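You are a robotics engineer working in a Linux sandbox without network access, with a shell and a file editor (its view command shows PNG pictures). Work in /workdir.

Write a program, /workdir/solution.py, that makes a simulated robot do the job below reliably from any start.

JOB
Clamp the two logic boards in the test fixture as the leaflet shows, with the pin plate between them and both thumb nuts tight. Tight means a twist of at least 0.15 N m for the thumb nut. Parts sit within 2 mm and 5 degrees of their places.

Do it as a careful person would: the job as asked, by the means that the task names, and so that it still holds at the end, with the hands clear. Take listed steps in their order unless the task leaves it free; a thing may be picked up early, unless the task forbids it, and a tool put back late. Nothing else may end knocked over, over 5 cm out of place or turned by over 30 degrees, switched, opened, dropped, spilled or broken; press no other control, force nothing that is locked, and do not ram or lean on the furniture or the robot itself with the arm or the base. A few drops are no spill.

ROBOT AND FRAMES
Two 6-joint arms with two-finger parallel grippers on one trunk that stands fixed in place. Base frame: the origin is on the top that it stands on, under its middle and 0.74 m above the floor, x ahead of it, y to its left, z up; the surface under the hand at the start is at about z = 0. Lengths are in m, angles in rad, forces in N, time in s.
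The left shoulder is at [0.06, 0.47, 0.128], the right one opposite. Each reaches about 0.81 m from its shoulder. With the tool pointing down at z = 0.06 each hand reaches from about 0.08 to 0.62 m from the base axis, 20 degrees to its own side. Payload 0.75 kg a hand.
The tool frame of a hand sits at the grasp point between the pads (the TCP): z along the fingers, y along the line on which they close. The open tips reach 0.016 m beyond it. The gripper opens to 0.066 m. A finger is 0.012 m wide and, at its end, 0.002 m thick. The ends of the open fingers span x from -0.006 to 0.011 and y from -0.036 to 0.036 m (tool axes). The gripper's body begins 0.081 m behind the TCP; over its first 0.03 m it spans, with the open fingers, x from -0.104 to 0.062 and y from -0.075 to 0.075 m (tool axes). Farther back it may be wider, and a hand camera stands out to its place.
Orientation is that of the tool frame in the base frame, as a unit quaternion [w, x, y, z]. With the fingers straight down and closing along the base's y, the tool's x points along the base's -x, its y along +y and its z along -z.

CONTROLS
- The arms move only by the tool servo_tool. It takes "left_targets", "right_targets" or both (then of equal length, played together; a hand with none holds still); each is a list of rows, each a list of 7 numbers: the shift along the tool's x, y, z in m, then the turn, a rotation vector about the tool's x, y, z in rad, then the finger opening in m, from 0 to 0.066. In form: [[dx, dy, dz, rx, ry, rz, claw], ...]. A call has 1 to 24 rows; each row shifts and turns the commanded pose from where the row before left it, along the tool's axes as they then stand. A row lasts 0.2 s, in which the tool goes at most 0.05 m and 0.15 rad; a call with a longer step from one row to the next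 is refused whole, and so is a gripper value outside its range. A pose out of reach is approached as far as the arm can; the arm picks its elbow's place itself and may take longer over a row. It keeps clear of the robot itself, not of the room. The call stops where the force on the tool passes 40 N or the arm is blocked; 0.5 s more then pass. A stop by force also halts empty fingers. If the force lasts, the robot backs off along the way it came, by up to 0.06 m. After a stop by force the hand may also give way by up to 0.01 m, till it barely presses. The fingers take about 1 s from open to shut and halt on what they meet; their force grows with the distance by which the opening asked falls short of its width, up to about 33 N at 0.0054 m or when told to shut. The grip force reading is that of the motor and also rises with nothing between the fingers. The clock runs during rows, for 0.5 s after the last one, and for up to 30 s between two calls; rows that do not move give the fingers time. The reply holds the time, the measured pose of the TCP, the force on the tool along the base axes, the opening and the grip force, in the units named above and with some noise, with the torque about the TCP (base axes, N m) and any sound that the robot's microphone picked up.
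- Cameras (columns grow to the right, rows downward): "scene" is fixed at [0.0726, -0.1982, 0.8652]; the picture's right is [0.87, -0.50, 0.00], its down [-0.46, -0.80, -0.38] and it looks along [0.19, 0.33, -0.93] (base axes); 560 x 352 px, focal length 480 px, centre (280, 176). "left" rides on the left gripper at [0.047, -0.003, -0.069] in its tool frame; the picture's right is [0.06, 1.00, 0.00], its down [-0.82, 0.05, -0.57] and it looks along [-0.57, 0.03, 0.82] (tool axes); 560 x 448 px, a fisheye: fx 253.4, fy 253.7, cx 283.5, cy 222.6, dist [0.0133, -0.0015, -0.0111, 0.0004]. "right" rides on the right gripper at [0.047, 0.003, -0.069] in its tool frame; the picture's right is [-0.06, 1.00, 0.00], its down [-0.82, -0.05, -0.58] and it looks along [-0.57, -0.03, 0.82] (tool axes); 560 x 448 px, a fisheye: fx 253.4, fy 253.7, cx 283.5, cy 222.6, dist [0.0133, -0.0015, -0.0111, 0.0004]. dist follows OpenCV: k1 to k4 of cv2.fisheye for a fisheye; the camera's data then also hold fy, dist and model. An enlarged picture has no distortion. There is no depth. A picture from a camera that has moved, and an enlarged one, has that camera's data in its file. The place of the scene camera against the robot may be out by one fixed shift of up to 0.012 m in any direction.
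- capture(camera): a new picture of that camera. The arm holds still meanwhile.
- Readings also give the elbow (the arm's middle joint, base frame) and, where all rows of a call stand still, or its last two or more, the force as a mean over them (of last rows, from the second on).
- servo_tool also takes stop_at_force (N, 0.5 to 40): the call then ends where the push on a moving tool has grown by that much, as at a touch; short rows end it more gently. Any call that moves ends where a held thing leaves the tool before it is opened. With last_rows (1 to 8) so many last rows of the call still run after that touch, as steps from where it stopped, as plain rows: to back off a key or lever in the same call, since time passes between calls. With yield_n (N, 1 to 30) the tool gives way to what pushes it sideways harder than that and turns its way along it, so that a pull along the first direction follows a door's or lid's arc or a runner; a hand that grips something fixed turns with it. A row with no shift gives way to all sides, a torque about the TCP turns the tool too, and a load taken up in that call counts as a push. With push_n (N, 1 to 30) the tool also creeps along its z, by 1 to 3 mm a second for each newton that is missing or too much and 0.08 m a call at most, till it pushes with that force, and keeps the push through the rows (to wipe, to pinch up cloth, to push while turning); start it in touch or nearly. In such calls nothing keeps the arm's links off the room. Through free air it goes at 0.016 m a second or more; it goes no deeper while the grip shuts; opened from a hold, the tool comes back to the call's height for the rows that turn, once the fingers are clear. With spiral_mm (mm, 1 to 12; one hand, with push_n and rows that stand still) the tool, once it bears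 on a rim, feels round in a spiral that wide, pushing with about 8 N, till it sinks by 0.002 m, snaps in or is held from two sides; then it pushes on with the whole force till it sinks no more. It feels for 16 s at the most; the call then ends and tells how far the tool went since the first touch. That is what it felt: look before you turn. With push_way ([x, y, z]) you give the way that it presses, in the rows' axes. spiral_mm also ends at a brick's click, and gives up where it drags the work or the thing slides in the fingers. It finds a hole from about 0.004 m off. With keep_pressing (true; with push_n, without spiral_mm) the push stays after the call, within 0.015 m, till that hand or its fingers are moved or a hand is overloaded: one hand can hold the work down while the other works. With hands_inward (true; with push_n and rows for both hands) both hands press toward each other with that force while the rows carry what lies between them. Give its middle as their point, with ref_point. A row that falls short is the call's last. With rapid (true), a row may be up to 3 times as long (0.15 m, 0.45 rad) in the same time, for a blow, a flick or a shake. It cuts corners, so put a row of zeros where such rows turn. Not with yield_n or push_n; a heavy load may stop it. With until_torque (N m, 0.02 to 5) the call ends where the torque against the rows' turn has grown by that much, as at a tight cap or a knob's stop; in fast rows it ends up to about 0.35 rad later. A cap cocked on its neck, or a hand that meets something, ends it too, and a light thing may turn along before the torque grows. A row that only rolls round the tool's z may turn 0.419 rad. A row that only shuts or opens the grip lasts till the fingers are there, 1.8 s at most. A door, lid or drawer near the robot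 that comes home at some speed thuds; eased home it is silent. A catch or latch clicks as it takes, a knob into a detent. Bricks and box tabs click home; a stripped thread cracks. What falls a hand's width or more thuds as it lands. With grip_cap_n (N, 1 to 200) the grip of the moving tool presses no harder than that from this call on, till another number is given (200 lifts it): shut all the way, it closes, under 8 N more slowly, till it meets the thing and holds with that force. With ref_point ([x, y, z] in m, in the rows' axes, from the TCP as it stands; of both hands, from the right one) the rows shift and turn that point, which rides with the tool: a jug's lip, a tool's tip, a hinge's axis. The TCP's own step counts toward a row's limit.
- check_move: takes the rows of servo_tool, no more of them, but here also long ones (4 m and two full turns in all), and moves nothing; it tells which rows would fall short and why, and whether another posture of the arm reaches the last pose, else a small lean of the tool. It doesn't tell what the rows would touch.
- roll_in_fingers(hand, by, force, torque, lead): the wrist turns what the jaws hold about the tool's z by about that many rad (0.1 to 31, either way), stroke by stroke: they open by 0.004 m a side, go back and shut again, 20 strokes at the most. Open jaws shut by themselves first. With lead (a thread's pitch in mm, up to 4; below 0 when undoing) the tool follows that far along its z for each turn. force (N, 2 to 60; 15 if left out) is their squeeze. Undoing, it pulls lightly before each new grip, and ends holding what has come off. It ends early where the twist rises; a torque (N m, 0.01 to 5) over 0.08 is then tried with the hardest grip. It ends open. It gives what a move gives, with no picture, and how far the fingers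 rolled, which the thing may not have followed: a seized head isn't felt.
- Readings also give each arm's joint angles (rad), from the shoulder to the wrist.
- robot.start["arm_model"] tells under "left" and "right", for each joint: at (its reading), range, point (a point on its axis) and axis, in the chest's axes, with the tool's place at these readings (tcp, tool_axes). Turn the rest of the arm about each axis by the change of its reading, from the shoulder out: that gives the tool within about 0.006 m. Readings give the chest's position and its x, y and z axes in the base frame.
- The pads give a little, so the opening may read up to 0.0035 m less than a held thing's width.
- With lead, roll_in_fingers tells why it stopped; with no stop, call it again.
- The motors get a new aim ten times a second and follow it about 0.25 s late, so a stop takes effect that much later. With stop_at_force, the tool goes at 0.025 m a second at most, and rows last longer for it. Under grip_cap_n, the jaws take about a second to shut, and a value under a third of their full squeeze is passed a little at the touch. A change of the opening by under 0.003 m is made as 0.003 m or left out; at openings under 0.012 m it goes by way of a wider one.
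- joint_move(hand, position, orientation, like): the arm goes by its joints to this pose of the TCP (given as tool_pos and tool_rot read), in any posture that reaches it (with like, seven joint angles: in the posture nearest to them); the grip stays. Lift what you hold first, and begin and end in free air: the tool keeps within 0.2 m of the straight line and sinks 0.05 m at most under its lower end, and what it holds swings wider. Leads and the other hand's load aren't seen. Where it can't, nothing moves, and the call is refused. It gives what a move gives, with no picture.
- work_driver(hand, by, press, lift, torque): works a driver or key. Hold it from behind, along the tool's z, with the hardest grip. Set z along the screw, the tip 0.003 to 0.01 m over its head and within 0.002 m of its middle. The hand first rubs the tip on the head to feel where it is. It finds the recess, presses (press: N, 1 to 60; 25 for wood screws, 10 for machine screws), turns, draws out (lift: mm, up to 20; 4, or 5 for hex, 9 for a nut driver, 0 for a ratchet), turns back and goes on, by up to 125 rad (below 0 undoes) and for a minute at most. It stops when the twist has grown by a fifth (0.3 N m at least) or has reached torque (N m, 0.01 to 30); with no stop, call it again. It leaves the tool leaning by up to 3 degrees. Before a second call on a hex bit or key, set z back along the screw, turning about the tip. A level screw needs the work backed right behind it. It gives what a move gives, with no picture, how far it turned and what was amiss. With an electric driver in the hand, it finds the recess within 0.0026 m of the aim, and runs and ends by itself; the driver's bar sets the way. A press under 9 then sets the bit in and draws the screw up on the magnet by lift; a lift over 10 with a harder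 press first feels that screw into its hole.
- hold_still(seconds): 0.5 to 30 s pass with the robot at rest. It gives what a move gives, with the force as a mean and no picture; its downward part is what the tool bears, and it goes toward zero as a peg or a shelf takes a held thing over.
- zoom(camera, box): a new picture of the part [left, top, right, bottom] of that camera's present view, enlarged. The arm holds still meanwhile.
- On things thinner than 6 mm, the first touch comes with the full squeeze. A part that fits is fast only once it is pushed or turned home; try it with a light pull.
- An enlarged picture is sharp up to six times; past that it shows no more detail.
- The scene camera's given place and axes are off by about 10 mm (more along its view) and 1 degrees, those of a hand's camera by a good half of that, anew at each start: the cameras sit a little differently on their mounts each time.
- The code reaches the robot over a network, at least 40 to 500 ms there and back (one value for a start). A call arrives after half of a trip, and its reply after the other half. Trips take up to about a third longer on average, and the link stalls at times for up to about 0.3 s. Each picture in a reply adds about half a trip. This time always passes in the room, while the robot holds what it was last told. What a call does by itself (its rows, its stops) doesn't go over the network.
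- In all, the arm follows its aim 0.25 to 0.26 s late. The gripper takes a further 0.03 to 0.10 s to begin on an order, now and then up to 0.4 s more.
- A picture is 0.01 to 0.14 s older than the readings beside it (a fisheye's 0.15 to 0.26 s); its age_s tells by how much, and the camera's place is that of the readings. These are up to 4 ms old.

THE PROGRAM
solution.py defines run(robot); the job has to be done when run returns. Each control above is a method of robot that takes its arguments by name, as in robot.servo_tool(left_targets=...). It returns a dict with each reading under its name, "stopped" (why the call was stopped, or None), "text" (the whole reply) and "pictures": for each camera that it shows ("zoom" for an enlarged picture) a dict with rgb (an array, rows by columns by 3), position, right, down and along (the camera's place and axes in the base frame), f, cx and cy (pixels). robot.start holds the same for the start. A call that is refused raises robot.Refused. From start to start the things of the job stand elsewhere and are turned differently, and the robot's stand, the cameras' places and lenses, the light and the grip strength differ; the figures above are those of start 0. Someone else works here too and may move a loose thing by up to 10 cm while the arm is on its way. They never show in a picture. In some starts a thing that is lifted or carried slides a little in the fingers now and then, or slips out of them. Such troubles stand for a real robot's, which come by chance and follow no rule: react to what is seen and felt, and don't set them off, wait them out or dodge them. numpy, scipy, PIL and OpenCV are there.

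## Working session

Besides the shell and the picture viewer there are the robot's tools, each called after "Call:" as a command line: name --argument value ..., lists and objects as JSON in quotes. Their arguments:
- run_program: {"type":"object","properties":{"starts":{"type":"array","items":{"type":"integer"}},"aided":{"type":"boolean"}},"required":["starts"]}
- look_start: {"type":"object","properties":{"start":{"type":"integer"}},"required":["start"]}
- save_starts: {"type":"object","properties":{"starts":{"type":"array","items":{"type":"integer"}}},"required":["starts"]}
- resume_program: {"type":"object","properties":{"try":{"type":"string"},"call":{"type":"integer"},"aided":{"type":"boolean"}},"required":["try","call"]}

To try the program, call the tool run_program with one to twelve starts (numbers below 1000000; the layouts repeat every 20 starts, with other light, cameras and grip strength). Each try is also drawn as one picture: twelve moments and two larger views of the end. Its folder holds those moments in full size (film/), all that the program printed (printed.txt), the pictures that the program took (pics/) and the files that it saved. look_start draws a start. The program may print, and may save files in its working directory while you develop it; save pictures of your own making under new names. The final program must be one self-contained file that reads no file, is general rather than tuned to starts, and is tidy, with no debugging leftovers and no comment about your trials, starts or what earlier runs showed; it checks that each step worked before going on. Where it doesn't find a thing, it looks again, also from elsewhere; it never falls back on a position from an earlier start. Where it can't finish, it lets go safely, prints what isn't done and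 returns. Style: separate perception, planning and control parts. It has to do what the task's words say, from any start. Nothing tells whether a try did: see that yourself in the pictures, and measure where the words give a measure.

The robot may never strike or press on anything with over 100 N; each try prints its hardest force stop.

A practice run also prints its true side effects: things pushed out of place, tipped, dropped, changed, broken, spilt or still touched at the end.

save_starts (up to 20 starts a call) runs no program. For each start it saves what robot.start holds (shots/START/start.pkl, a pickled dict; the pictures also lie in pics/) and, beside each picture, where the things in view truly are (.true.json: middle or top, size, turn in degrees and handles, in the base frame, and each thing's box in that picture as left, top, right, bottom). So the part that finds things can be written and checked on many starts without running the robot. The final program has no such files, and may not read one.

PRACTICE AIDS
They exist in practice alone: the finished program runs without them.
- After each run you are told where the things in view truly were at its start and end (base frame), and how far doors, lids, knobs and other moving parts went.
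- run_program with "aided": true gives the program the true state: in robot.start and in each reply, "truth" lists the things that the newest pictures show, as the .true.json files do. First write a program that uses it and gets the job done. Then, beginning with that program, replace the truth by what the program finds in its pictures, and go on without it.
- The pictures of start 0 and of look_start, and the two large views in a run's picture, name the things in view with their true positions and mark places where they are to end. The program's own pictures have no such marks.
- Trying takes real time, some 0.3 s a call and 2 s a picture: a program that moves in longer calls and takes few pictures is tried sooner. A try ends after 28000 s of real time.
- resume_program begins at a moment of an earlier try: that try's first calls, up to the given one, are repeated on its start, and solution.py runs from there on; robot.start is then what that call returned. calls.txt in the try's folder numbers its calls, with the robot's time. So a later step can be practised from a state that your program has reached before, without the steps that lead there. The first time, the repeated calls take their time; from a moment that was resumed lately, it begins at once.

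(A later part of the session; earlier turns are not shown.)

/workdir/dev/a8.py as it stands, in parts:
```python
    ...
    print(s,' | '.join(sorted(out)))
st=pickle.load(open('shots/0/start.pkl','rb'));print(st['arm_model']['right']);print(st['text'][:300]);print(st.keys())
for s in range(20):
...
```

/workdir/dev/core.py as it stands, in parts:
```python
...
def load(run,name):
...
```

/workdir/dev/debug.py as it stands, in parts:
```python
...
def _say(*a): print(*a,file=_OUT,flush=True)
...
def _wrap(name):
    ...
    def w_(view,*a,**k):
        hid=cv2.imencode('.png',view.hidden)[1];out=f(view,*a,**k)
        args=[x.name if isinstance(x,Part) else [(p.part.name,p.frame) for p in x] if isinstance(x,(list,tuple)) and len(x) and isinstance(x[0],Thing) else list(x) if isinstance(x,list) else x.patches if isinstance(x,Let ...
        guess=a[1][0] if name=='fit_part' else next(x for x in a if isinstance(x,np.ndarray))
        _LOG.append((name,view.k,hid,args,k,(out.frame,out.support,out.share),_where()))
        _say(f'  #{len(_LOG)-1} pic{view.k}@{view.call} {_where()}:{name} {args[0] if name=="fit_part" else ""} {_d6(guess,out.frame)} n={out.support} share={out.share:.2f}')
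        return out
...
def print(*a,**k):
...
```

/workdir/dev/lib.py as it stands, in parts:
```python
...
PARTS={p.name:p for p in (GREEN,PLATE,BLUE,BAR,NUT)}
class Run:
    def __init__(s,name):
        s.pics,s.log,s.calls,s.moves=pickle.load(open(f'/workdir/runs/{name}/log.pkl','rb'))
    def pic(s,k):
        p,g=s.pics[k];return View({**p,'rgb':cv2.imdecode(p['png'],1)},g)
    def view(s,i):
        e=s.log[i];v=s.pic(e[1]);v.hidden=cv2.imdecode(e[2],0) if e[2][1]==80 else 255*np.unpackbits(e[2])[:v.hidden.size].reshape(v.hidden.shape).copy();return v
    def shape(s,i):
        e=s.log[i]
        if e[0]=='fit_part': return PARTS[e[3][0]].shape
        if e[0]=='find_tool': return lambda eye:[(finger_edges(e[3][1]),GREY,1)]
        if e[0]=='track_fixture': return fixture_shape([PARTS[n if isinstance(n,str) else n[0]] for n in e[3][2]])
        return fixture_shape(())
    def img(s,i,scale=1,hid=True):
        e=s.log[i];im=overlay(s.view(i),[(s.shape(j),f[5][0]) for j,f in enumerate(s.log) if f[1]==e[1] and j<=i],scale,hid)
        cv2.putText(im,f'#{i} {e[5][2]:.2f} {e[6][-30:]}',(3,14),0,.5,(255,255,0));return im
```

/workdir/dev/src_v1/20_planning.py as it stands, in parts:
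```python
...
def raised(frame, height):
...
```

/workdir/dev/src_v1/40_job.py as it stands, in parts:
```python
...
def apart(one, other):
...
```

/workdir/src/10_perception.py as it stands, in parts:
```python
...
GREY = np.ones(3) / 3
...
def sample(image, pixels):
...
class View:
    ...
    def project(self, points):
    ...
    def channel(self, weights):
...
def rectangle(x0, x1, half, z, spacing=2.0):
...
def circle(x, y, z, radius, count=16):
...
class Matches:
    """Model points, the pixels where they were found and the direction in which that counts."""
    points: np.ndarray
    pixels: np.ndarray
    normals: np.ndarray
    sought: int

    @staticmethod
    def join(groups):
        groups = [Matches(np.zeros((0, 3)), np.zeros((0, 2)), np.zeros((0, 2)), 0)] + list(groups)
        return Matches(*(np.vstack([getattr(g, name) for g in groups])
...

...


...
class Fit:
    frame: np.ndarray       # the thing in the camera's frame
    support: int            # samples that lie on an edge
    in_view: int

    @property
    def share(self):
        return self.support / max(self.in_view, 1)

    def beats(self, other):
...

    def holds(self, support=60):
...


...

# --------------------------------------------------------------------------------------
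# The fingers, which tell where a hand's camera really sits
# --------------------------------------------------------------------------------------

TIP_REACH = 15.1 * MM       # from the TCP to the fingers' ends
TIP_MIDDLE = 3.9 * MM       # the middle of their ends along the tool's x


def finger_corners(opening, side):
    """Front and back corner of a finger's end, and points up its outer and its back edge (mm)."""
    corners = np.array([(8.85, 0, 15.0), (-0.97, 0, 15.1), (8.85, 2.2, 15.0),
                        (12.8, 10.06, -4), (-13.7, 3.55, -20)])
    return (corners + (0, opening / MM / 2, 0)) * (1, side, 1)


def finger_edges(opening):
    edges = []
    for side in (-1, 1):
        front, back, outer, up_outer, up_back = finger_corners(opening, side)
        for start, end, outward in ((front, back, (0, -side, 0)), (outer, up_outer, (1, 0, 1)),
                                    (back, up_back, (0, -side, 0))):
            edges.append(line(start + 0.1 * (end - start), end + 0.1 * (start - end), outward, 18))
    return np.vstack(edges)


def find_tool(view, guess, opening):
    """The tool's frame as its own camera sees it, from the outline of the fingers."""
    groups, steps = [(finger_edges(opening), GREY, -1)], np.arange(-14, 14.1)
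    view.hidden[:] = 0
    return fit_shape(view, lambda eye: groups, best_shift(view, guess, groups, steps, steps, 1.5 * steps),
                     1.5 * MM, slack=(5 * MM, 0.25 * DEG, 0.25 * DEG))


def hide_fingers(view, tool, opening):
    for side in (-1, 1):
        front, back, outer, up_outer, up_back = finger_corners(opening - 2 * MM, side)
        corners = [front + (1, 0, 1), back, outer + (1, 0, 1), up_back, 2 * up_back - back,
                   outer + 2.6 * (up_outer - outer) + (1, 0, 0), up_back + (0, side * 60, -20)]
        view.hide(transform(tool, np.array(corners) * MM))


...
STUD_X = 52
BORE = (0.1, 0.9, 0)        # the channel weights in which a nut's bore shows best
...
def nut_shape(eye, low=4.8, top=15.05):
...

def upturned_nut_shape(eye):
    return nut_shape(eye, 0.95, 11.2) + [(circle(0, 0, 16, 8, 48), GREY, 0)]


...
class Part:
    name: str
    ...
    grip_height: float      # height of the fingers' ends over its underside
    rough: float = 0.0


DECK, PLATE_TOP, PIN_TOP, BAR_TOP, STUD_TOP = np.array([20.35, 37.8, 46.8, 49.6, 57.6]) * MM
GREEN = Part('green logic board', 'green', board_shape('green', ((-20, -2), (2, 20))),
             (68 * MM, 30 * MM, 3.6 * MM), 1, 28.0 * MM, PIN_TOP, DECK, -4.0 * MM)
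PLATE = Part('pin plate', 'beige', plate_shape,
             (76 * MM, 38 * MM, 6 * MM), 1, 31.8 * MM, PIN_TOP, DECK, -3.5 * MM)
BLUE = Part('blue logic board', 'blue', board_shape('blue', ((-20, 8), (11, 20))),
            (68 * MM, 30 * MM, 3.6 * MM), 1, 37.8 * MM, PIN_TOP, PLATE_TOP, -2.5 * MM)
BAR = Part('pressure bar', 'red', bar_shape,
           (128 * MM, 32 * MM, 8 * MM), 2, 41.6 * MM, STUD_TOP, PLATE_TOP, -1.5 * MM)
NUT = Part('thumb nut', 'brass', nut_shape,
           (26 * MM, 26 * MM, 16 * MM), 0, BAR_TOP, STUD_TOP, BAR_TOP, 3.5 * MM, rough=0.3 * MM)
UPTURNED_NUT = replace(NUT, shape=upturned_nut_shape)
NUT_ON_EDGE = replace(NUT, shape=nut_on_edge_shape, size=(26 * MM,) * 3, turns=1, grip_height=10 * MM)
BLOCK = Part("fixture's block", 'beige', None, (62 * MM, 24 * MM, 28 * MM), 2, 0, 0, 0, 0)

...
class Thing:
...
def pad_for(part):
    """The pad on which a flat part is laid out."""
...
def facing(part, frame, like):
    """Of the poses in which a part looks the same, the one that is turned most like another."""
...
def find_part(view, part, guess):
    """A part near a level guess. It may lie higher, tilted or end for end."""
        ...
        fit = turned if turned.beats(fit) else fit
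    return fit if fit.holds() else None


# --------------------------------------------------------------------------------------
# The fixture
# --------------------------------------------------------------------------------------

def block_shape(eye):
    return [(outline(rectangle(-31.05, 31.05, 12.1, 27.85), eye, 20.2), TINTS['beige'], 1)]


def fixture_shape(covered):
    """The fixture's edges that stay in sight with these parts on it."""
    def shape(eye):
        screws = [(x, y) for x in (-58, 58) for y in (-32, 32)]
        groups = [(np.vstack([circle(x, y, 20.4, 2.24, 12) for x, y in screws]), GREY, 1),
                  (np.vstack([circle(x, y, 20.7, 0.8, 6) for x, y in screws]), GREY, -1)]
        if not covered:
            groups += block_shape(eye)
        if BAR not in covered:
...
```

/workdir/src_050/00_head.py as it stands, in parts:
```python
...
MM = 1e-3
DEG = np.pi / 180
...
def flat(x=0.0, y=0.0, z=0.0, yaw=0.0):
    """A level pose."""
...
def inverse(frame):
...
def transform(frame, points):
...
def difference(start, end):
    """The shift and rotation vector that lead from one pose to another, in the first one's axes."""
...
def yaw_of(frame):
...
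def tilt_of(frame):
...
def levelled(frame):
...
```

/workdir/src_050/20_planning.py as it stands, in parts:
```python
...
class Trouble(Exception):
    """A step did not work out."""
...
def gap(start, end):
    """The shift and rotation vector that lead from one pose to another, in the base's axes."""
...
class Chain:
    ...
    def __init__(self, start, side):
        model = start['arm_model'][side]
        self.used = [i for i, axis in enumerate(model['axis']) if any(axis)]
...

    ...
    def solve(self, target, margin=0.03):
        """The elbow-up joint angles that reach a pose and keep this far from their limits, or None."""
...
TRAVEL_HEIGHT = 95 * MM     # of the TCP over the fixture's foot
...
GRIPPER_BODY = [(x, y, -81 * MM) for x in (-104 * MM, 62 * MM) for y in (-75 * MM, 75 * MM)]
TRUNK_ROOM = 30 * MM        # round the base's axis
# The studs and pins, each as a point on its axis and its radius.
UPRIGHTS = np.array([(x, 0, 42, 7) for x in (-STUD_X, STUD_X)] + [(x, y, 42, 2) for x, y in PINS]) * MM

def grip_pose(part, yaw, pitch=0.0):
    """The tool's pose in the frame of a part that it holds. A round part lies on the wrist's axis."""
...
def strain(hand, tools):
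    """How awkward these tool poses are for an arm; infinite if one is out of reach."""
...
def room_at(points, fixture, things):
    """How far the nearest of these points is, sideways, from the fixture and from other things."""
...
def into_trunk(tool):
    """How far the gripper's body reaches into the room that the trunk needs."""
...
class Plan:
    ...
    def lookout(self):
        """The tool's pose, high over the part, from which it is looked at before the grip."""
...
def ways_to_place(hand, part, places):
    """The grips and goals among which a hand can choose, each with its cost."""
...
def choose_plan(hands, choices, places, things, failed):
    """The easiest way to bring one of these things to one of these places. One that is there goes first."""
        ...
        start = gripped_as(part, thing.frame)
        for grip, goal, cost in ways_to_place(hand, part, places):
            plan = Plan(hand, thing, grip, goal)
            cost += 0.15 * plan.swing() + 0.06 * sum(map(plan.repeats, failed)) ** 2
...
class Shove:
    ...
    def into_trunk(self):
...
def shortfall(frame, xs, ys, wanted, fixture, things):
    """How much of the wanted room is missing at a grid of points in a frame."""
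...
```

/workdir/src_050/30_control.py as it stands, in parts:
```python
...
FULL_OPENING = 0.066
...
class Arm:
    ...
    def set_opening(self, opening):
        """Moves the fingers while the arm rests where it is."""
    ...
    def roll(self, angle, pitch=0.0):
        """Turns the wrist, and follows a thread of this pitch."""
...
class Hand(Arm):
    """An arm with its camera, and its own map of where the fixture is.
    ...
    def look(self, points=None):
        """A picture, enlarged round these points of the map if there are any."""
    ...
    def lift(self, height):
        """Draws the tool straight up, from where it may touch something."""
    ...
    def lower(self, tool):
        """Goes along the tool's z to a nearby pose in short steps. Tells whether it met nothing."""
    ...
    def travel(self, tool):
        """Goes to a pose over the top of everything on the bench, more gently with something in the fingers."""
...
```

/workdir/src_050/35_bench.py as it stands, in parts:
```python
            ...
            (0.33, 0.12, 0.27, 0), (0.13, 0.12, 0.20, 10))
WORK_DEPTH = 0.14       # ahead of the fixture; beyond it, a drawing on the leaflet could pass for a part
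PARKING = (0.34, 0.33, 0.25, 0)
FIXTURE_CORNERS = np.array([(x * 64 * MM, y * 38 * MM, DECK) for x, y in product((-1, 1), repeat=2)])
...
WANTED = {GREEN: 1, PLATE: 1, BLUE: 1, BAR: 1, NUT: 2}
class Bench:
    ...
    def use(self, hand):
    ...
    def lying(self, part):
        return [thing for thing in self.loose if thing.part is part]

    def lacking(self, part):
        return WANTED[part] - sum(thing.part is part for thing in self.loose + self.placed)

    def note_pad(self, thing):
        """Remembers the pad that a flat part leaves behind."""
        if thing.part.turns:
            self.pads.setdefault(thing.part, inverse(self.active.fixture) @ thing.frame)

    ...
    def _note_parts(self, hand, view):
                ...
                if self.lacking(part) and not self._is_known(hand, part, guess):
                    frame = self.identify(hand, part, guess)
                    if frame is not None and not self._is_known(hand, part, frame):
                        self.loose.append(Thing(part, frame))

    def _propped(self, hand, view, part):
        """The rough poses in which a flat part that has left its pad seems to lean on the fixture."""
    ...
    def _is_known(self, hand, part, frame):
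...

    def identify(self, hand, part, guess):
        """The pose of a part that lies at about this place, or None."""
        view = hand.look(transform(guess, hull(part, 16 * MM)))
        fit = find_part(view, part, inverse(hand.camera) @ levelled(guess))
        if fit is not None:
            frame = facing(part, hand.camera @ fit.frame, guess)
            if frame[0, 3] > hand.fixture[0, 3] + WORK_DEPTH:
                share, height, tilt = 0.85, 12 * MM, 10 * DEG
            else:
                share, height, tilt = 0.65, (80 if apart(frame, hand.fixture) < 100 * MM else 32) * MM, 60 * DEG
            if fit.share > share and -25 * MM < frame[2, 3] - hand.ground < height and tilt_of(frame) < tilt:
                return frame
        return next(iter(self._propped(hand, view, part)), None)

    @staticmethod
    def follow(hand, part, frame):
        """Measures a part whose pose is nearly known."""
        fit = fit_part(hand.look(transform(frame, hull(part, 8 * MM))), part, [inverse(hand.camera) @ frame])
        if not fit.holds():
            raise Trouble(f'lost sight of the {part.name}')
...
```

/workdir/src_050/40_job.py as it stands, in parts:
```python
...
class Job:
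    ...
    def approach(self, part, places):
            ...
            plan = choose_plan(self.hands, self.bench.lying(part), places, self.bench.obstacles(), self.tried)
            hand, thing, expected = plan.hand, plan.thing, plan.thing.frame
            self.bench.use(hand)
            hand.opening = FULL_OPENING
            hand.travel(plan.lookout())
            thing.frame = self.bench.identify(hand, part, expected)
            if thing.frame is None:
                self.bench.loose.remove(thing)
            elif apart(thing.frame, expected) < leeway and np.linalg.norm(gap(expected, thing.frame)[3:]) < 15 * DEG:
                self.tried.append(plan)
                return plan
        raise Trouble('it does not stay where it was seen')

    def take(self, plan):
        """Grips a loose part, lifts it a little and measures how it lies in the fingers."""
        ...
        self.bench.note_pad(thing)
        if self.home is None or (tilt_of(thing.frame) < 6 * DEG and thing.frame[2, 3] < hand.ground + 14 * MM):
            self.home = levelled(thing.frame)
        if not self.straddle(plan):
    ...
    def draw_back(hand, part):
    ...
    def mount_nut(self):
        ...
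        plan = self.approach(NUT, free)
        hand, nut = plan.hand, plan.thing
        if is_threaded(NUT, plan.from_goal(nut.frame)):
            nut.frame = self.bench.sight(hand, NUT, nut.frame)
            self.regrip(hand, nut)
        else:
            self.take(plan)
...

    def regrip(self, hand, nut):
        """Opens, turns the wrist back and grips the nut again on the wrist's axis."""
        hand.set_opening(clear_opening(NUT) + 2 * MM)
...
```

```bash
cd /workdir && python3 - <<'E'
import json
for t in json.load(open('shots/0/pics/000_scene.true.json'))['things']:
    if 'board' in t['name'] or 'leaflet' in t['name'] or 'fixture' in t['name']: print({k:v for k,v in t.items() if k in('name','centre','size','yaw','turn')})
import pickle
m=pickle.load(open('shots/0/start.pkl','rb'))['arm_model']['left'];print(m['range'])

def sub(p,old,new):
    s=open(p).read(); assert s.count(old)==1,(p,old,s.count(old)); open(p,'w').write(s.replace(old,new))
P='src/10_perception.py'
sub(P,"""def upturned_nut_shape(eye):
    return nut_shape(eye, 0.95, 11.2) + [(circle(0, 0, 16, 8, 48), GREY, 0)]
""","""def upturned_nut_shape(eye):
    return nut_shape(eye, 0.95, 11.2)
""")
sub(P,"""    rough: float = 0.0

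""","""    rough: float = 0.0
    fallen: bool = False

""")
sub(P,"""UPTURNED_NUT = replace(NUT, shape=upturned_nut_shape)
NUT_ON_EDGE = replace(NUT, shape=nut_on_edge_shape, size=(26 * MM,) * 3, turns=1, grip_height=10 * MM)
""","""UPTURNED_NUT = replace(NUT, shape=upturned_nut_shape, seat=0.0, fallen=True)
NUT_ON_EDGE = replace(UPTURNED_NUT, shape=nut_on_edge_shape, size=(26 * MM,) * 3, turns=1, grip_height=6 * MM)
""")
sub(P,"""    return fit if fit.holds() else None

""",'''    return fit if fit.holds() else None


def shows_mark(view, frame):
    """Whether the dark line on a nut's top is seen."""
    rings = np.array([circle(0, 0, 16, radius, 360)[:, 0] for radius in range(5, 11)])
    shade = sample(view.channel(BORE), view.project(transform(frame, rings * MM))).mean(0)
    return (shade < 0.88 * np.minimum(np.roll(shade, 10), np.roll(shade, -10))).any()


def find_nut(view, guess):
    """A nut near a level guess, whichever way up: the part that stands for that way, and its fit or None."""
    for part, most_tilt in ((NUT, 50 * DEG), (UPTURNED_NUT, 25 * DEG), (NUT_ON_EDGE, 25 * DEG)):
        fit = find_part(view, part, guess)
        if fit and tilt_of(inverse(guess) @ fit.frame) < most_tilt and (part.fallen or shows_mark(view, fit.frame)):
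            return part, fit
    return NUT, None

''')

P='src/20_planning.py'
sub(P,"""        for grip, goal, cost in ways_to_place(hand, part, places):
            plan = Plan(""","""        for grip, goal, cost in ways_to_roll(hand, thing, others) if part.fallen else ways_to_place(hand, part, places):
            plan = Plan(""")
sub(P,"""TRUNK_ROOM = 30 * MM        # round the base's axis
""","""TRUNK_ROOM = 30 * MM        # round the base's axis
WORK_DEPTH = 0.14           # ahead of the fixture; beyond it stands the leaflet
""")
s=open(P).read().rstrip('\n')
s+='''


# --------------------------------------------------------------------------------------
# Rolling a fallen nut back onto its collar, a quarter turn at a time
# --------------------------------------------------------------------------------------

GRIP_PITCH, RELEASE_PITCH = 30 * DEG, -45 * DEG     # as far as the gripper's body lets it lean over the bench
FIXTURE_TOPS = np.vstack([rectangle(-66, 66, 40, 20, 5), rectangle(-65, 65, 19, 50, 5)]
                         + [circle(x, 0, 66, 13) for x in (-STUD_X, STUD_X)])[:, 0] * MM


def into_fixture(tool, fixture):
    """How far the gripper, open round a nut, reaches into the room that the loaded fixture needs."""
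    x, y, z = transform(inverse(tool) @ fixture, FIXTURE_TOPS).T
    behind = TIP_REACH - z
    front, back, side = (np.interp(behind / MM, (0, 86, 90), sizes) * MM
                         for sizes in ((10, 30, 70), (2, 40, 112), (22, 70, 83)))
    return max(np.min([front - x, back + x, side - np.abs(y), behind], 0).max(), 0)


def clearing(hand, things):
    """A free place beside the fixture, in its frame, at which the gripper can lean both ways."""
    def cost(place):
        frame = hand.fixture @ place
        tools = [frame @ grip_pose(NUT_ON_EDGE, 0, pitch) for pitch in (GRIP_PITCH, RELEASE_PITCH)]
        depth = max(transform(tool, GRIPPER_BODY)[:, 0].max() for tool in tools) - hand.fixture[0, 3]
        lack = (shortfall(frame, [0], [0], 35 * MM, hand.fixture, things) + max(depth - WORK_DEPTH, 0)
                + sum(into_fixture(tool, hand.fixture) + into_trunk(tool) for tool in tools))
        return lack / (10 * MM) + strain(hand, tools + [raised(tool, TRAVEL_HEIGHT) for tool in tools])

    side = np.sign(transform(inverse(hand.fixture), hand.chain.shoulder)[0])
    places = product((150, 170, 190), range(-30, 71, 20), range(0, 360, 45))
    return min((flat(side * x * MM, y * MM, 0, yaw * DEG) for x, y, yaw in places), key=cost)


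def ways_to_roll(hand, nut, things):
    """Like ways_to_place. Where the fixture is too near for a whole roll, the nut is just carried clear."""
    release = clearing(hand, things) @ grip_pose(nut.part, 0, RELEASE_PITCH)
    yaws = [np.pi] if nut.part is NUT_ON_EDGE else np.arange(0, 360, 30) * DEG
    for yaw, less in product(yaws, np.array([0, 10, 20, 30, 50, 65]) * DEG):
        grip = grip_pose(nut.part, yaw, GRIP_PITCH - less)
        yield grip, release @ inverse(grip), less + into_fixture(nut.frame @ grip, hand.fixture) / (2 * MM)
'''
open(P,'w').write(s)

P='src/35_bench.py'
sub(P,"""WORK_DEPTH = 0.14       # ahead of the fixture; beyond it, a drawing on the leaflet could pass for a part
""","")
sub(P,"""if thing.part is part]

    def lacking(self, part):
        return WANTED[part] - sum(thing.part is part for thing in self.loose + self.placed)
""","""if thing.part.name == part.name]

    def lacking(self, part):
        return WANTED[part] - len(self.lying(part)) - sum(thing.part is part for thing in self.placed)
""")
sub(P,"""        if thing.part.turns:
            self.pads""","""        if thing.part.name != NUT.name:
            self.pads""")
sub(P,"""                    frame = self.identify(hand, part, guess)
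                    if frame is not None and not self._is_known(hand, part, frame):
                        self.loose.append(Thing(part, frame))
""","""                    thing = self.identify(hand, part, guess)
                    if thing is not None and not self._is_known(hand, part, thing.frame):
                        self.loose.append(thing)
""")
s=open(P).read()
old=s[s.index("    def identify(self"):s.index("    @staticmethod\n    def follow")]
new='''    def identify(self, hand, part, guess):
        """A part of this kind that lies at about this place, or None. Far ahead, a drawing could pass for one."""
        view, level = hand.look(transform(guess, hull(part, 16 * MM))), inverse(hand.camera) @ levelled(guess)
        front = hand.fixture[0, 3] + WORK_DEPTH
        if part is NUT and guess[0, 3] < front + 40 * MM:
            part, fit = find_nut(view, level)
        else:
            fit = find_part(view, part, level)
        if fit is not None:
            frame = facing(part, hand.camera @ fit.frame, guess)
            if frame[0, 3] > front:
                share, height, tilt = 0.85, 12 * MM, 10 * DEG
            else:
                share, height, tilt = 0.65, (80 if apart(frame, hand.fixture) < 100 * MM else 32) * MM, 60 * DEG
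            if fit.share > share and -25 * MM < frame[2, 3] - hand.ground < height and tilt_of(frame) < tilt:
                return Thing(part, frame)
        return next((Thing(part, frame) for frame in self._propped(hand, view, part)), None)

'''
sub(P,old,new)

P='src/40_job.py'
sub(P,"""            hand, thing, expected = plan.hand, plan.thing, plan.thing.frame
            self.bench.use(hand)
            hand.opening = FULL_OPENING
            hand.travel(plan.lookout())
            thing.frame = self.bench.identify(hand, part, expected)
            if thing.frame is None:
                self.bench.loose.remove(thing)
            elif apart(thing.frame, expected) < leeway and np.linalg.norm(gap(expected, thing.frame)[3:]) < 15 * DEG:
                self.tried.append(plan)
                return plan
""","""            hand, expected = plan.hand, plan.thing
            self.bench.use(hand)
            hand.opening = FULL_OPENING
            hand.travel(plan.lookout())
            plan.thing = self.bench.identify(hand, part, expected.frame)
            self.bench.loose.remove(expected)
            if plan.thing is not None:
                self.bench.loose.append(plan.thing)
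                if plan.thing.lies_like(expected, leeway):
                    self.tried.append(plan)
                    return plan
""")
sub(P,"""        if self.home is None or (tilt_of(thing.frame) < 6 * DEG and thing.frame[2, 3] < hand.ground + 14 * MM):
            self.home""","""        lies_level = tilt_of(thing.frame) < 6 * DEG and thing.frame[2, 3] < hand.ground + 14 * MM
        if self.home is None or lies_level or part.fallen:
            self.home""")
sub(P,"""        hand, nut = plan.hand, plan.thing
        if is_threaded""","""        hand, nut = plan.hand, plan.thing
        if nut.part.fallen:
            self.roll_over(plan)
            raise Trouble('it had fallen over')
        if is_threaded""")
sub(P,"""    def regrip(self, hand, nut):
""",'''    def roll_over(self, plan):
        """Takes a fallen nut with the gripper leaning one way, and sets it down with it leaning the other."""
        self.take(plan)
        hand, tool = plan.hand, plan.hand.fixture @ plan.goal @ plan.grip
        hand.travel(tool @ flat(z=-25 * MM))
        hand.lower(tool)
        self.held = None
        self.draw_back(hand, NUT)
        self.bench.loose.append(Thing(NUT, flat(*transform(tool, (0, 0, TIP_REACH))[:2], hand.ground)))

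    def regrip(self, hand, nut):
''')
sub('src/10_perception.py',"""    frame: np.ndarray


def hull(""",'''    frame: np.ndarray

    def lies_like(self, other, leeway):
        return (self.part is other.part and apart(self.frame, other.frame) < leeway
                and np.linalg.norm(difference(self.frame, other.frame)[3:]) < 15 * DEG)


def hull(''')
E
dev/build.sh; awk 'length>120{print FILENAME": "FNR}' src/*.py
cat > dev/rollplan.py <<'E'
exec(open('/workdir/dev/lib.py').read())
import time
class R: pass
r=R();r.start=pickle.load(open('/workdir/shots/0/start.pkl','rb'))
hands=[Hand(r,x) for x in ('right','left')]
for c in ((.155,-.025),(.155,.025),(.205,-.025),(.205,.025),(.18,0)):
    for h in hands: h.fixture=flat(c[0],c[1],0.006,-np.pi/2)
    pads=[Thing(pad_for(p),flat(c[0]+dx,c[1]+dy,0.014,a*DEG)) for p,dx,dy,a in ((GREEN,-.02,.15,-104),(PLATE,-.033,-.145,-69),(BLUE,.067,-.15,-12),(BAR,.065,.17,-81))]
    for h in hands:
        t=time.time();p=clearing(h,pads);f=h.fixture@p
        tools=[f@grip_pose(NUT_ON_EDGE,0,x) for x in (GRIP_PITCH,RELEASE_PITCH)]
        print(c,h.side,p[:2,3]*1e3,round(yaw_of(f)/DEG),'room',round(room_at([f[:3,3]],h.fixture,pads)*1e3),[round(into_fixture(x,h.fixture)*1e3) for x in tools],[round(into_trunk(x)*1e3) for x in tools],[h.chain.solve(x) for x in tools],round(time.time()-t,1))
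    if len(sys.argv)>1:
      for part,x,y,yaws in ((UPTURNED_NUT,0,95,[0]),(UPTURNED_NUT,97,0,[0]),(UPTURNED_NUT,0,55,[0]),(NUT_ON_EDGE,0,95,range(0,360,45)),(NUT_ON_EDGE,-76,0,[0,90,180]),(NUT_ON_EDGE,121,-17,range(0,360,90))):
        for yaw in yaws:
            th=Thing(part,hands[0].fixture@flat(x*MM,y*MM,0,yaw*DEG))
            try:
                p=choose_plan(hands,[th],[],pads,[]);tool=th.frame@p.grip
                print('   ','S' if part.turns else 'D',x,y,yaw,p.hand.side,'roll',round(tilt_of(p.goal)/DEG),'into',round(into_fixture(tool,p.hand.fixture)*1e3,1),round(into_trunk(tool)*1e3), 'body x',round((transform(tool,GRIPPER_BODY)[:,0].max()-c[0])*1e3))
            except Trouble as e: print('   ',x,y,yaw,e)
      sys.argv.pop()
E
python3 dev/rollplan.py x
```

```text
{'name': 'green logic board', 'centre': [0.235, 0.175, 0.016], 'size': [0.068, 0.03, 0.004], 'yaw': -104.0}
{'name': 'blue logic board', 'centre': [0.322, -0.125, 0.016], 'size': [0.068, 0.03, 0.004], 'yaw': -12.0}
{'name': 'test fixture', 'centre': [0.255, 0.025, 0.035], 'size': [0.132, 0.08, 0.058], 'yaw': -90.0}
{'name': 'grey job board', 'centre': [0.28, 0.025, 0.007], 'size': [0.52, 0.24, 0.014], 'yaw': -90.0}
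{'name': 'test fixture leaflet', 'centre': [0.529, 0.055, 0.133], 'size': [0.42, 0.193, 0.265], 'yaw': -88.0}
[[-3.05433, 3.05433], [-1.81514, 1.22173], [0.0, 0.0], [0.03491, 3.10669], [-3.05433, 3.05433], [-1.8326, 2.19911], [-3.05433, 3.05433]]
(0.155, -0.025) right [190.  30.] 0 room 37 [0, 0] [0, 0] [array([ 1.52,  0.01,  2.43, -0.76,  0.82, -1.06]), array([ 0.75,  0.38,  2.  ,  0.51,  1.41, -2.65])] 0.7
(0.155, -0.025) left [-150.   30.] 0 room 27 [0, 0] [0, 0] [array([ 1.53,  0.24,  2.1 , -0.69,  0.91, -1.15]), array([ 0.9 ,  0.54,  1.7 ,  0.59,  1.47, -2.48])] 0.6
    D 0 95 0 right roll 75 into 0.0 0 body x 170
    D 97 0 0 right roll 75 into 0.0 0 body x 75
    D 0 55 0 right roll 75 into 0.0 0 body x 193
    S 0 95 0 right roll 75 into 0.0 0 body x 170
    S 0 95 45 right roll 75 into 0.0 0 body x 248
    S 0 95 90 right roll 75 into 0.0 0 body x 236
    S 0 95 135 left roll 75 into 0.0 0 body x 248
    S 0 95 180 left roll 75 into 0.0 0 body x 170
    S 0 95 225 right roll 55 into 0.0 0 body x 177
    S 0 95 270 right roll 55 into 0.0 0 body x 136
    S 0 95 315 left roll 55 into 0.0 0 body x 177
    S -76 0 0 left roll 25 into 0.0 0 body x 75
    S -76 0 90 left roll 75 into 11.6 0 body x 141
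    S -76 0 180 left roll 75 into 0.0 0 body x 75
    S 121 -17 0 right roll 75 into 0.0 0 body x 58
    S 121 -17 90 right roll 75 into 0.1 0 body x 124
    S 121 -17 180 right roll 55 into 0.0 0 body x 58
    S 121 -17 270 right roll 75 into 0.0 0 body x -15
(0.155, 0.025) right [190.  30.] 0 room 37 [0, 0] [0, 0] [array([ 1.52,  0.14,  2.25, -0.72,  0.86, -1.11]), array([ 0.84,  0.47,  1.84,  0.56,  1.44, -2.55])] 0.6
(0.155, 0.025) left [-150.   30.] 0 room 27 [0, 0] [0, 0] [array([ 1.52,  0.12,  2.29, -0.73,  0.85, -1.1 ]), array([ 0.82,  0.45,  1.88,  0.55,  1.44, -2.57])] 0.5
(0.205, -0.025) right [190.  30.] 0 room 37 [0, 0] [0, 0] [array([ 1.33,  0.03,  2.41, -0.81,  0.74, -1.19]), array([ 0.67,  0.47,  1.83,  0.45,  1.51, -2.66])] 0.6
(0.205, -0.025) left [-150.   30.] 0 room 27 [0, 0] [0, 0] [array([ 1.39,  0.26,  2.08, -0.72,  0.84, -1.26]), array([ 0.82,  0.63,  1.54,  0.54,  1.57, -2.5 ])] 0.5
(0.205, 0.025) right [190.  30.] 0 room 37 [0, 0] [0, 0] [array([ 1.36,  0.16,  2.23, -0.76,  0.79, -1.22]), array([ 0.76,  0.55,  1.68,  0.51,  1.54, -2.57])] 0.5
(0.205, 0.025) left [-150.   30.] 0 room 27 [0, 0] [0, 0] [array([ 1.36,  0.14,  2.27, -0.77,  0.78, -1.22]), array([ 0.74,  0.54,  1.71,  0.5 ,  1.53, -2.59])] 0.5
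(0.18, 0) right [190.  30.] 0 room 37 [0, 0] [0, 0] [array([ 1.43,  0.09,  2.34, -0.76,  0.8 , -1.14]), array([ 0.75,  0.47,  1.84,  0.51,  1.47, -2.61])] 0.6
(0.18, 0) left [-150.   30.] 0 room 27 [0, 0] [0, 0] [array([ 1.45,  0.19,  2.19, -0.73,  0.84, -1.18]), array([ 0.82,  0.54,  1.71,  0.54,  1.5 , -2.54])] 0.5
```

```bash
cd /workdir && python3 - <<'E'
def sub(p,old,new):
    s=open(p).read(); assert s.count(old)==1,(p,old,s.count(old)); open(p,'w').write(s.replace(old,new))
P='src/20_planning.py'
s=open(P).read()
old=s[s.index("def into_fixture("):]
new='''def cramping(tool, fixture):
    """How far a leaning gripper, open round a nut, reaches into the room of the fixture, the leaflet or the trunk."""
    x, y, z = transform(inverse(tool) @ fixture, FIXTURE_TOPS).T
    behind = TIP_REACH - z
    front, back, side = (np.interp(behind / MM, (0, 86, 90), sizes) * MM
                         for sizes in ((10, 30, 70), (2, 40, 112), (22, 70, 83)))
    into_fixture = np.min([front - x, back + x, side - np.abs(y), behind], 0).max()
    into_leaflet = ((transform(tool, GRIPPER_BODY) - fixture[:3, 3]) @ (1, 0, -0.5)).max() - WORK_DEPTH
    return max(into_fixture, into_leaflet, into_trunk(tool))


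def clearing(hand, things):
    """A free place beside the fixture, in its frame, at which the gripper can lean both ways."""
    def cost(place):
        frame = hand.fixture @ place
        tools = [frame @ grip_pose(NUT_ON_EDGE, 0, pitch) for pitch in (GRIP_PITCH, RELEASE_PITCH)]
        lacks = [shortfall(frame, [0], [0], 35 * MM, hand.fixture, things)]
        lacks += [cramping(tool, hand.fixture) for tool in tools]
        return sum(lacks) / (10 * MM) + strain(hand, tools + [raised(tool, TRAVEL_HEIGHT) for tool in tools])

    side = np.sign(transform(inverse(hand.fixture), hand.chain.shoulder)[0])
    places = product((150, 170, 190), range(-30, 71, 20), range(0, 360, 45))
    return min((flat(side * x * MM, y * MM, 0, yaw * DEG) for x, y, yaw in places), key=cost)


def ways_to_roll(hand, nut, things):
    """Like ways_to_place. Where there is no room for a whole roll, the nut is just carried to the clearing."""
    release = clearing(hand, things) @ grip_pose(nut.part, 0, RELEASE_PITCH)
    yaws = [np.pi] if nut.part is NUT_ON_EDGE else np.arange(0, 360, 30) * DEG
    for yaw, less in product(yaws, np.array([0, 10, 20, 30, 50, 65]) * DEG):
        grip = grip_pose(nut.part, yaw, GRIP_PITCH - less)
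        yield grip, release @ inverse(grip), less + cramping(nut.frame @ grip, hand.fixture) / (2 * MM)
'''
sub(P,old,new)
E
sed -i 's/into_fixture/cramping/g' dev/rollplan.py; python3 dev/rollplan.py x | cut -c1-150 | head -22
cat > dev/topple.py <<'E'
# ---- development: lets the nuts fall several times, so that they topple ----
ATTEMPTS=40
_COUNT={}
_thread_on=Job.thread_on
def _thread_on2(s,plan,lowest):
    hand,part=plan.hand,plan.thing.part
    key=len(s.to_do);k=_COUNT.get(key,0)
    if part is not NUT or k>=_DROPS: return _thread_on(s,plan,lowest)
    _COUNT[key]=k+1
    rng=np.random.default_rng(int(abs(s.hands[0].robot.start['left_tool_pos'][0])*1e4)+10*key+k)
    side=-1 if hand.side=='left' else 1
    if k%2==0:
        for _ in range(200):
            x,y,yaw=side*rng.uniform(20,190),rng.uniform(-20,90),rng.uniform(0,360)
            t=hand.fixture@flat(x*MM,y*MM,32*MM)@grip_pose(NUT,yaw*DEG,-rng.uniform(58,72)*DEG)
            if cramping(t,hand.fixture)<=0 and transform(t,GRIPPER_BODY)[:,2].min()>hand.ground+22*MM and np.isfinite(strain(hand,[t,raised(t,.08)])): break
        else: raise Trouble('INJECT found no place')
        what=f'leaning at {x:.0f} {y:.0f} {yaw:.0f}'
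    else:
        x,y=side*rng.uniform(15,80),rng.uniform(-10,55)
        t=hand.fixture@flat(x*MM,y*MM,74*MM)@plan.goal@inverse(s.held);t[:2,3]=transform(hand.fixture,(x*MM,y*MM,0))[:2]
        what=f'upright at {x:.0f} {y:.0f}'
    _say('INJECT',what)
    hand.travel(t);hand.set_opening(part.size[1]+10*MM);hand.robot.hold_still(seconds=1);hand.lift(30*MM);hand.set_opening(0)
    s.tried=s.tried[-1:]
    raise Trouble('INJECTED '+what)
_DROPS=2
Job.thread_on=_thread_on2
E
python3 - <<'E'
p='/workdir/dev/debug.py'
s=open(p).read()
s=s.replace("args=[x.name if isinstance(x,Part) else","args=[(x.name+('' if not x.fallen else ' S' if x.turns else ' D')) if isinstance(x,Part) else")
open(p,'w').write(s)
p='/workdir/dev/lib.py'
s=open(p).read()
s=s.replace("class Run:","PARTS.update({'thumb nut S':NUT_ON_EDGE,'thumb nut D':UPTURNED_NUT})\nclass Run:")
open(p,'w').write(s)
E
dev/build.sh dev/debug.py dev/topple.py; awk 'length>120{print FILENAME": "FNR}' src/*.py
```

```text
(0.155, -0.025) right [190.  30.] 0 room 37 [0, 0] [0, 0] [array([ 1.52,  0.01,  2.43, -0.76,  0.82, -1.06]), array([ 0.75,  0.38,  2.  ,  0.51,  1.41
(0.155, -0.025) left [-150.   30.] 0 room 27 [0, 0] [0, 0] [array([ 1.53,  0.24,  2.1 , -0.69,  0.91, -1.15]), array([ 0.9 ,  0.54,  1.7 ,  0.59,  1.4
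    D 0 95 0 right roll 55 into 0.0 0 body x 182
    D 97 0 0 right roll 75 into 0.0 0 body x 75
    D 0 55 0 right roll 45 into 0.0 0 body x 117
    S 0 95 0 left roll 55 into 0.0 0 body x 170
    S 0 95 45 left roll 25 into 0.0 0 body x 196
    S 0 95 90 right roll 25 into 0.0 0 body x 164
    S 0 95 135 right roll 25 into 0.0 0 body x 196
    S 0 95 180 right roll 55 into 0.0 0 body x 170
    S 0 95 225 right roll 55 into 0.0 0 body x 177
    S 0 95 270 right roll 55 into 0.0 0 body x 136
    S 0 95 315 left roll 55 into 0.0 0 body x 177
    S -76 0 0 left roll 25 into 0.0 0 body x 75
    S -76 0 90 left roll 75 into 11.6 0 body x 141
    S -76 0 180 left roll 75 into 0.0 0 body x 75
    S 121 -17 0 right roll 75 into 0.0 0 body x 58
    S 121 -17 90 right roll 75 into 0.1 0 body x 124
    S 121 -17 180 right roll 55 into 0.0 0 body x 58
    S 121 -17 270 right roll 75 into 0.0 0 body x -15
(0.155, 0.025) right [190.  30.] 0 room 37 [0, 0] [0, 0] [array([ 1.52,  0.14,  2.25, -0.72,  0.86, -1.11]), array([ 0.84,  0.47,  1.84,  0.56,  1.44,
(0.155, 0.025) left [-150.   30.] 0 room 27 [0, 0] [0, 0] [array([ 1.52,  0.12,  2.29, -0.73,  0.85, -1.1 ]), array([ 0.82,  0.45,  1.88,  0.55,  1.44
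```

Call:
run_program --starts '[2,5,7]'

```text
start 2: the program ran to its end; ended at 2586 s after 1435 calls; force stops 0; side effects: none; picture: runs/051_start2/film.png
truly, at the start (base frame, m): green logic board middle [0.135, 0.125, 0.016], turned -104.0 degrees; pin plate middle [0.122, -0.17, 0.017], turned -69.0 degrees; blue logic board middle [0.222, -0.175, 0.016], turned -12.0 degrees; pressure bar middle [0.22, 0.145, 0.018], turned -81.0 degrees; thumb nut middle [0.256, -0.006, 0.014], turned 159.0 degrees; thumb nut middle [0.25, -0.06, 0.014], turned 90.0 degrees; test fixture leaflet middle [0.44, -0.031, 0.133], turned -92.0 degrees; grey job board middle [0.18, -0.025, 0.007], turned -90.0 degrees; test fixture middle [0.155, -0.025, 0.035], turned -90.0 degrees; pencil middle [0.503, -0.419, 0.089], turned -29.0 degrees; marker pen middle [0.533, -0.418, 0.072], turned 17.0 degrees; pen middle [0.506, -0.45, 0.075], turned 29.0 degrees; pen middle [0.555, -0.421, 0.075], turned -152.0 degrees; pen pot middle [0.531, -0.435, 0.049], turned -90.0 degrees; pencil middle [0.558, -0.45, 0.089], turned 150.0 degrees; pen middle [0.529, -0.463, 0.075], turned 91.0 degrees
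truly, at the end (base frame, m): pin plate middle [0.155, -0.025, 0.041], turned -90.0 degrees; blue logic board middle [0.155, -0.026, 0.045], turned -90.0 degrees; pressure bar middle [0.154, -0.026, 0.052], turned -90.0 degrees; thumb nut middle [0.2, -0.223, 0.014], turned 19.0 degrees; thumb nut middle [0.154, -0.078, 0.063], turned -143.0 degrees; pencil middle [0.503, -0.419, 0.089], turned -29.0 degrees; pen middle [0.506, -0.45, 0.075], turned 29.0 degrees; marker pen middle [0.533, -0.418, 0.072], turned 17.0 degrees; pen middle [0.529, -0.463, 0.075], turned 91.0 degrees; pen middle [0.555, -0.421, 0.075], turned -152.0 degrees; pencil middle [0.558, -0.45, 0.089], turned 150.0 degrees; tissue box middle [0.5, 0.505, 0.085], turned -82.0 degrees; pen pot middle [0.531, -0.435, 0.049], turned -90.0 degrees; test fixture leaflet middle [0.44, -0.031, 0.133], turned -92.0 degrees; duct tape middle [0.5, -0.56, 0.024], turned -90.0 degrees; grey job board middle [0.18, -0.025, 0.007], turned -90.0 degrees
 seen
thumb nut: it does not stay where it was seen
thumb nut: it does not stay where it was seen
thumb nut: it sits badly in the fingers
thumb nut: it does not stay where it was seen
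thumb nut: it sits badly in the fingers
thumb nut: it does not stay where it was seen
thumb nut: it does not stay where it was seen
thumb nut: it had fallen over
thumb nut: INJECTED leaning at -98 13 157
thumb nut: INJECTED upright at -64 1
thumb nut: it had fallen over
thumb nut: it had fallen over
thumb nut: servo_tool was refused: row 6 steps farther than a row can; nothing moved
thumb nut: servo_tool was refused: row 6 steps farther than a row can; nothing moved
thumb nut: servo_tool was refused: row 6 steps farther than a row can; nothing moved
thumb nut: servo_tool was refused: row 6 steps farther than a row can; nothing moved
thumb nut: servo_tool was refused: row 6 steps farther than a row can; nothing moved
thumb nut: servo_tool was refused: row 6 steps farther than a row can; nothing moved
thumb nut: servo_tool was refused: row 6 steps farther than a row can; nothing moved
thumb nut: servo_tool was refused: row 6 steps farther than a row can; nothing moved
thumb nut: servo_tool was refused: row 6 steps farther than a row can; nothing moved
thumb nut: servo_tool was refused: row 6 steps farther than a row can; nothing moved
thumb nut: servo_tool was refused: row 6 steps farther than a row can; nothing moved
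thumb nut: servo_tool was refused: row 6 steps farther than a row can; nothing moved
thumb nut: servo_tool was refused: row 6 steps farther than a row can; nothing moved
thumb nut: servo_tool was refused: row 6 steps farther than a row can; nothing moved
thumb nut: servo_tool was refused: row 6 steps farther than a row can; nothing moved
thumb nut: servo_tool was refused: row 6 steps farther than a row can; nothing moved
thumb nut: servo_tool was refused: row 6 steps farther than a row can; nothing moved
thumb nut: servo_tool was refused: row 6 steps farther than a row can; nothing moved
thumb nut: servo_tool was refused: row 6 steps farther than a row can; nothing moved
thumb nut: servo_tool was refused: row 6 steps farther than a row can; nothing moved
thumb nut: servo_tool was refused: row 6 steps farther than a row can; nothing moved
thumb nut: servo_tool was refused: row 6 steps farther than a row can; nothing moved
thumb nut: servo_tool was refused: row 6 steps farther than a row can; nothing moved
Gave up: the thumb nut would not go on. Not done: thumb nut

start 5: the program ran to its end; ended at 4441 s after 2364 calls; force stops 0; side effects: none; picture: runs/051_start5/film.png
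truly, at the start (base frame, m): green logic board middle [0.185, 0.175, 0.016], turned -104.0 degrees; pin plate middle [0.172, -0.12, 0.017], turned -69.0 degrees; blue logic board middle [0.272, -0.125, 0.016], turned -12.0 degrees; pressure bar middle [0.27, 0.195, 0.018], turned -81.0 degrees; thumb nut middle [0.3, 0.06, 0.014], turned 90.0 degrees; thumb nut middle [0.316, -0.035, 0.014], turned 50.0 degrees; test fixture middle [0.205, 0.025, 0.035], turned -90.0 degrees; grey job board middle [0.23, 0.025, 0.007], turned -90.0 degrees; test fixture leaflet middle [0.504, 0.011, 0.133], turned -90.0 degrees
truly, at the end (base frame, m): pin plate middle [0.204, 0.026, 0.041], turned -90.0 degrees; blue logic board middle [0.204, 0.026, 0.045], turned -90.0 degrees; pressure bar middle [0.205, 0.026, 0.051], turned -90.0 degrees; thumb nut middle [0.205, 0.078, 0.063], turned -6.0 degrees; thumb nut middle [0.204, -0.026, 0.063], turned -145.0 degrees; pencil middle [0.553, -0.369, 0.089], turned -29.0 degrees; pen middle [0.556, -0.4, 0.075], turned 29.0 degrees; marker pen middle [0.583, -0.368, 0.072], turned 17.0 degrees; pen middle [0.579, -0.413, 0.075], turned 91.0 degrees; pen middle [0.605, -0.371, 0.075], turned -152.0 degrees; pencil middle [0.608, -0.4, 0.089], turned 150.0 degrees; pen pot middle [0.581, -0.385, 0.049], turned -90.0 degrees; tissue box middle [0.55, 0.555, 0.085], turned -82.0 degrees; duct tape middle [0.55, -0.51, 0.024], turned -90.0 degrees; test fixture leaflet middle [0.504, 0.011, 0.133], turned -90.0 degrees; test fixture middle [0.205, 0.026, 0.035], turned -90.0 degrees
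thumb nut: lost sight of the thumb nut
thumb nut: INJECTED leaning at 139 88 352
thumb nut: INJECTED upright at -30 46
thumb nut: it had fallen over
thumb nut: it had fallen over
thumb nut: it had fallen over
thumb nut: it had fallen over
thumb nut: it had fallen over
thumb nut: it had fallen over
thumb nut: it had fallen over
thumb nut: it had fallen over
thumb nut: it had fallen over
thumb nut: it had fallen over
thumb nut: it had fallen over
thumb nut: it had fallen over
thumb nut: it had fallen over
thumb nut: it had fallen over
thumb nut: the left arm fell short
thumb nut: it had fallen over
thumb nut: it had fallen over
thumb nut: there was no room for the fingers
thumb nut: there was no room for the fingers
thumb nut: it sits badly in the fingers
thumb nut: lost sight of the thumb nut
thumb nut: it does not stay where it was seen
thumb nut: it sits badly in the fingers
thumb nut: lost sight of the thumb nut
thumb nut: it had fallen over
thumb nut: it had fallen over
thumb nut: INJECTED leaning at -83 26 226
thumb nut: it had fallen over
thumb nut: it sits badly in the fingers
thumb nut: lost sight of the thumb nut
thumb nut: it does not stay where it was seen
thumb nut: it does not stay where it was seen
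thumb nut: it does not stay where it was seen
thumb nut: it does not stay where it was seen
thumb nut: it had fallen over
thumb nut: INJECTED upright at -42 36
thumb nut: lost sight of the thumb nut
thumb nut: it sits badly in the fingers
thumb nut: it sits badly in the fingers
thumb nut: it had fallen over
Done: the boards are clamped and both thumb nuts are tight.

start 7: the program ran to its end; ended at 338 s after 292 calls; force stops 0; side effects: none; picture: runs/051_start7/film.png
truly, at the start (base frame, m): green logic board middle [0.185, 0.125, 0.016], turned -104.0 degrees; pin plate middle [0.172, -0.17, 0.017], turned -69.0 degrees; blue logic board middle [0.272, -0.175, 0.016], turned -12.0 degrees; pressure bar middle [0.27, 0.145, 0.018], turned -81.0 degrees; thumb nut middle [0.302, -0.009, 0.014], turned -120.0 degrees; thumb nut middle [0.315, -0.07, 0.014], turned 28.0 degrees; test fixture leaflet middle [0.476, 0.039, 0.133], turned -93.0 degrees; test fixture middle [0.205, -0.025, 0.035], turned -90.0 degrees; grey job board middle [0.23, -0.025, 0.007], turned -90.0 degrees; pencil middle [0.553, -0.419, 0.089], turned -29.0 degrees; marker pen middle [0.583, -0.418, 0.072], turned 17.0 degrees; pen middle [0.556, -0.45, 0.075], turned 29.0 degrees; pen middle [0.605, -0.421, 0.075], turned -152.0 degrees
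truly, at the end (base frame, m): pin plate middle [0.205, -0.025, 0.041], turned -90.0 degrees; blue logic board middle [0.205, -0.025, 0.045], turned -90.0 degrees; pressure bar middle [0.205, -0.025, 0.052], turned -90.0 degrees; thumb nut middle [0.228, -0.111, 0.014], turned -62.0 degrees; thumb nut middle [0.315, -0.07, 0.014], turned 28.0 degrees; pencil middle [0.553, -0.419, 0.089], turned -29.0 degrees; pen middle [0.556, -0.45, 0.075], turned 29.0 degrees; marker pen middle [0.583, -0.418, 0.072], turned 17.0 degrees; pen middle [0.58, -0.462, 0.075], turned 91.0 degrees; pen middle [0.605, -0.421, 0.075], turned -152.0 degrees; pencil middle [0.608, -0.45, 0.089], turned 150.0 degrees; tissue box middle [0.55, 0.505, 0.085], turned -82.0 degrees; pen pot middle [0.581, -0.434, 0.049], turned -90.0 degrees; test fixture leaflet middle [0.476, 0.039, 0.133], turned -93.0 degrees; duct tape middle [0.55, -0.56, 0.024], turned -90.0 degrees; test fixture middle [0.205, -0.025, 0.035], turned -90.0 degrees
ow 6 steps farther than a row can; nothing moved
thumb nut: servo_tool was refused: row 6 steps farther than a row can; nothing moved
thumb nut: servo_tool was refused: row 6 steps farther than a row can; nothing moved
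thumb nut: servo_tool was refused: row 6 steps farther than a row can; nothing moved
thumb nut: servo_tool was refused: row 6 steps farther than a row can; nothing moved
thumb nut: servo_tool was refused: row 6 steps farther than a row can; nothing moved
thumb nut: servo_tool was refused: row 6 steps farther than a row can; nothing moved
thumb nut: servo_tool was refused: row 6 steps farther than a row can; nothing moved
thumb nut: servo_tool was refused: row 6 steps farther than a row can; nothing moved
thumb nut: servo_tool was refused: row 6 steps farther than a row can; nothing moved
thumb nut: servo_tool was refused: row 6 steps farther than a row can; nothing moved
thumb nut: servo_tool was refused: row 6 steps farther than a row can; nothing moved
thumb nut: servo_tool was refused: row 6 steps farther than a row can; nothing moved
thumb nut: servo_tool was refused: row 6 steps farther than a row can; nothing moved
thumb nut: servo_tool was refused: row 6 steps farther than a row can; nothing moved
thumb nut: servo_tool was refused: row 6 steps farther than a row can; nothing moved
thumb nut: servo_tool was refused: row 6 steps farther than a row can; nothing moved
thumb nut: servo_tool was refused: row 6 steps farther than a row can; nothing moved
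thumb nut: servo_tool was refused: row 6 steps farther than a row can; nothing moved
thumb nut: servo_tool was refused: row 6 steps farther than a row can; nothing moved
thumb nut: servo_tool was refused: row 6 steps farther than a row can; nothing moved
thumb nut: servo_tool was refused: row 6 steps farther than a row can; nothing moved
thumb nut: servo_tool was refused: row 6 steps farther than a row can; nothing moved
thumb nut: servo_tool was refused: row 6 steps farther than a row can; nothing moved
thumb nut: servo_tool was refused: row 6 steps farther than a row can; nothing moved
thumb nut: servo_tool was refused: row 6 steps farther than a row can; nothing moved
thumb nut: servo_tool was refused: row 6 steps farther than a row can; nothing moved
thumb nut: servo_tool was refused: row 6 steps farther than a row can; nothing moved
thumb nut: servo_tool was refused: row 6 steps farther than a row can; nothing moved
Gave up: the thumb nut would not go on. Not done: thumb nut, thumb nut
```

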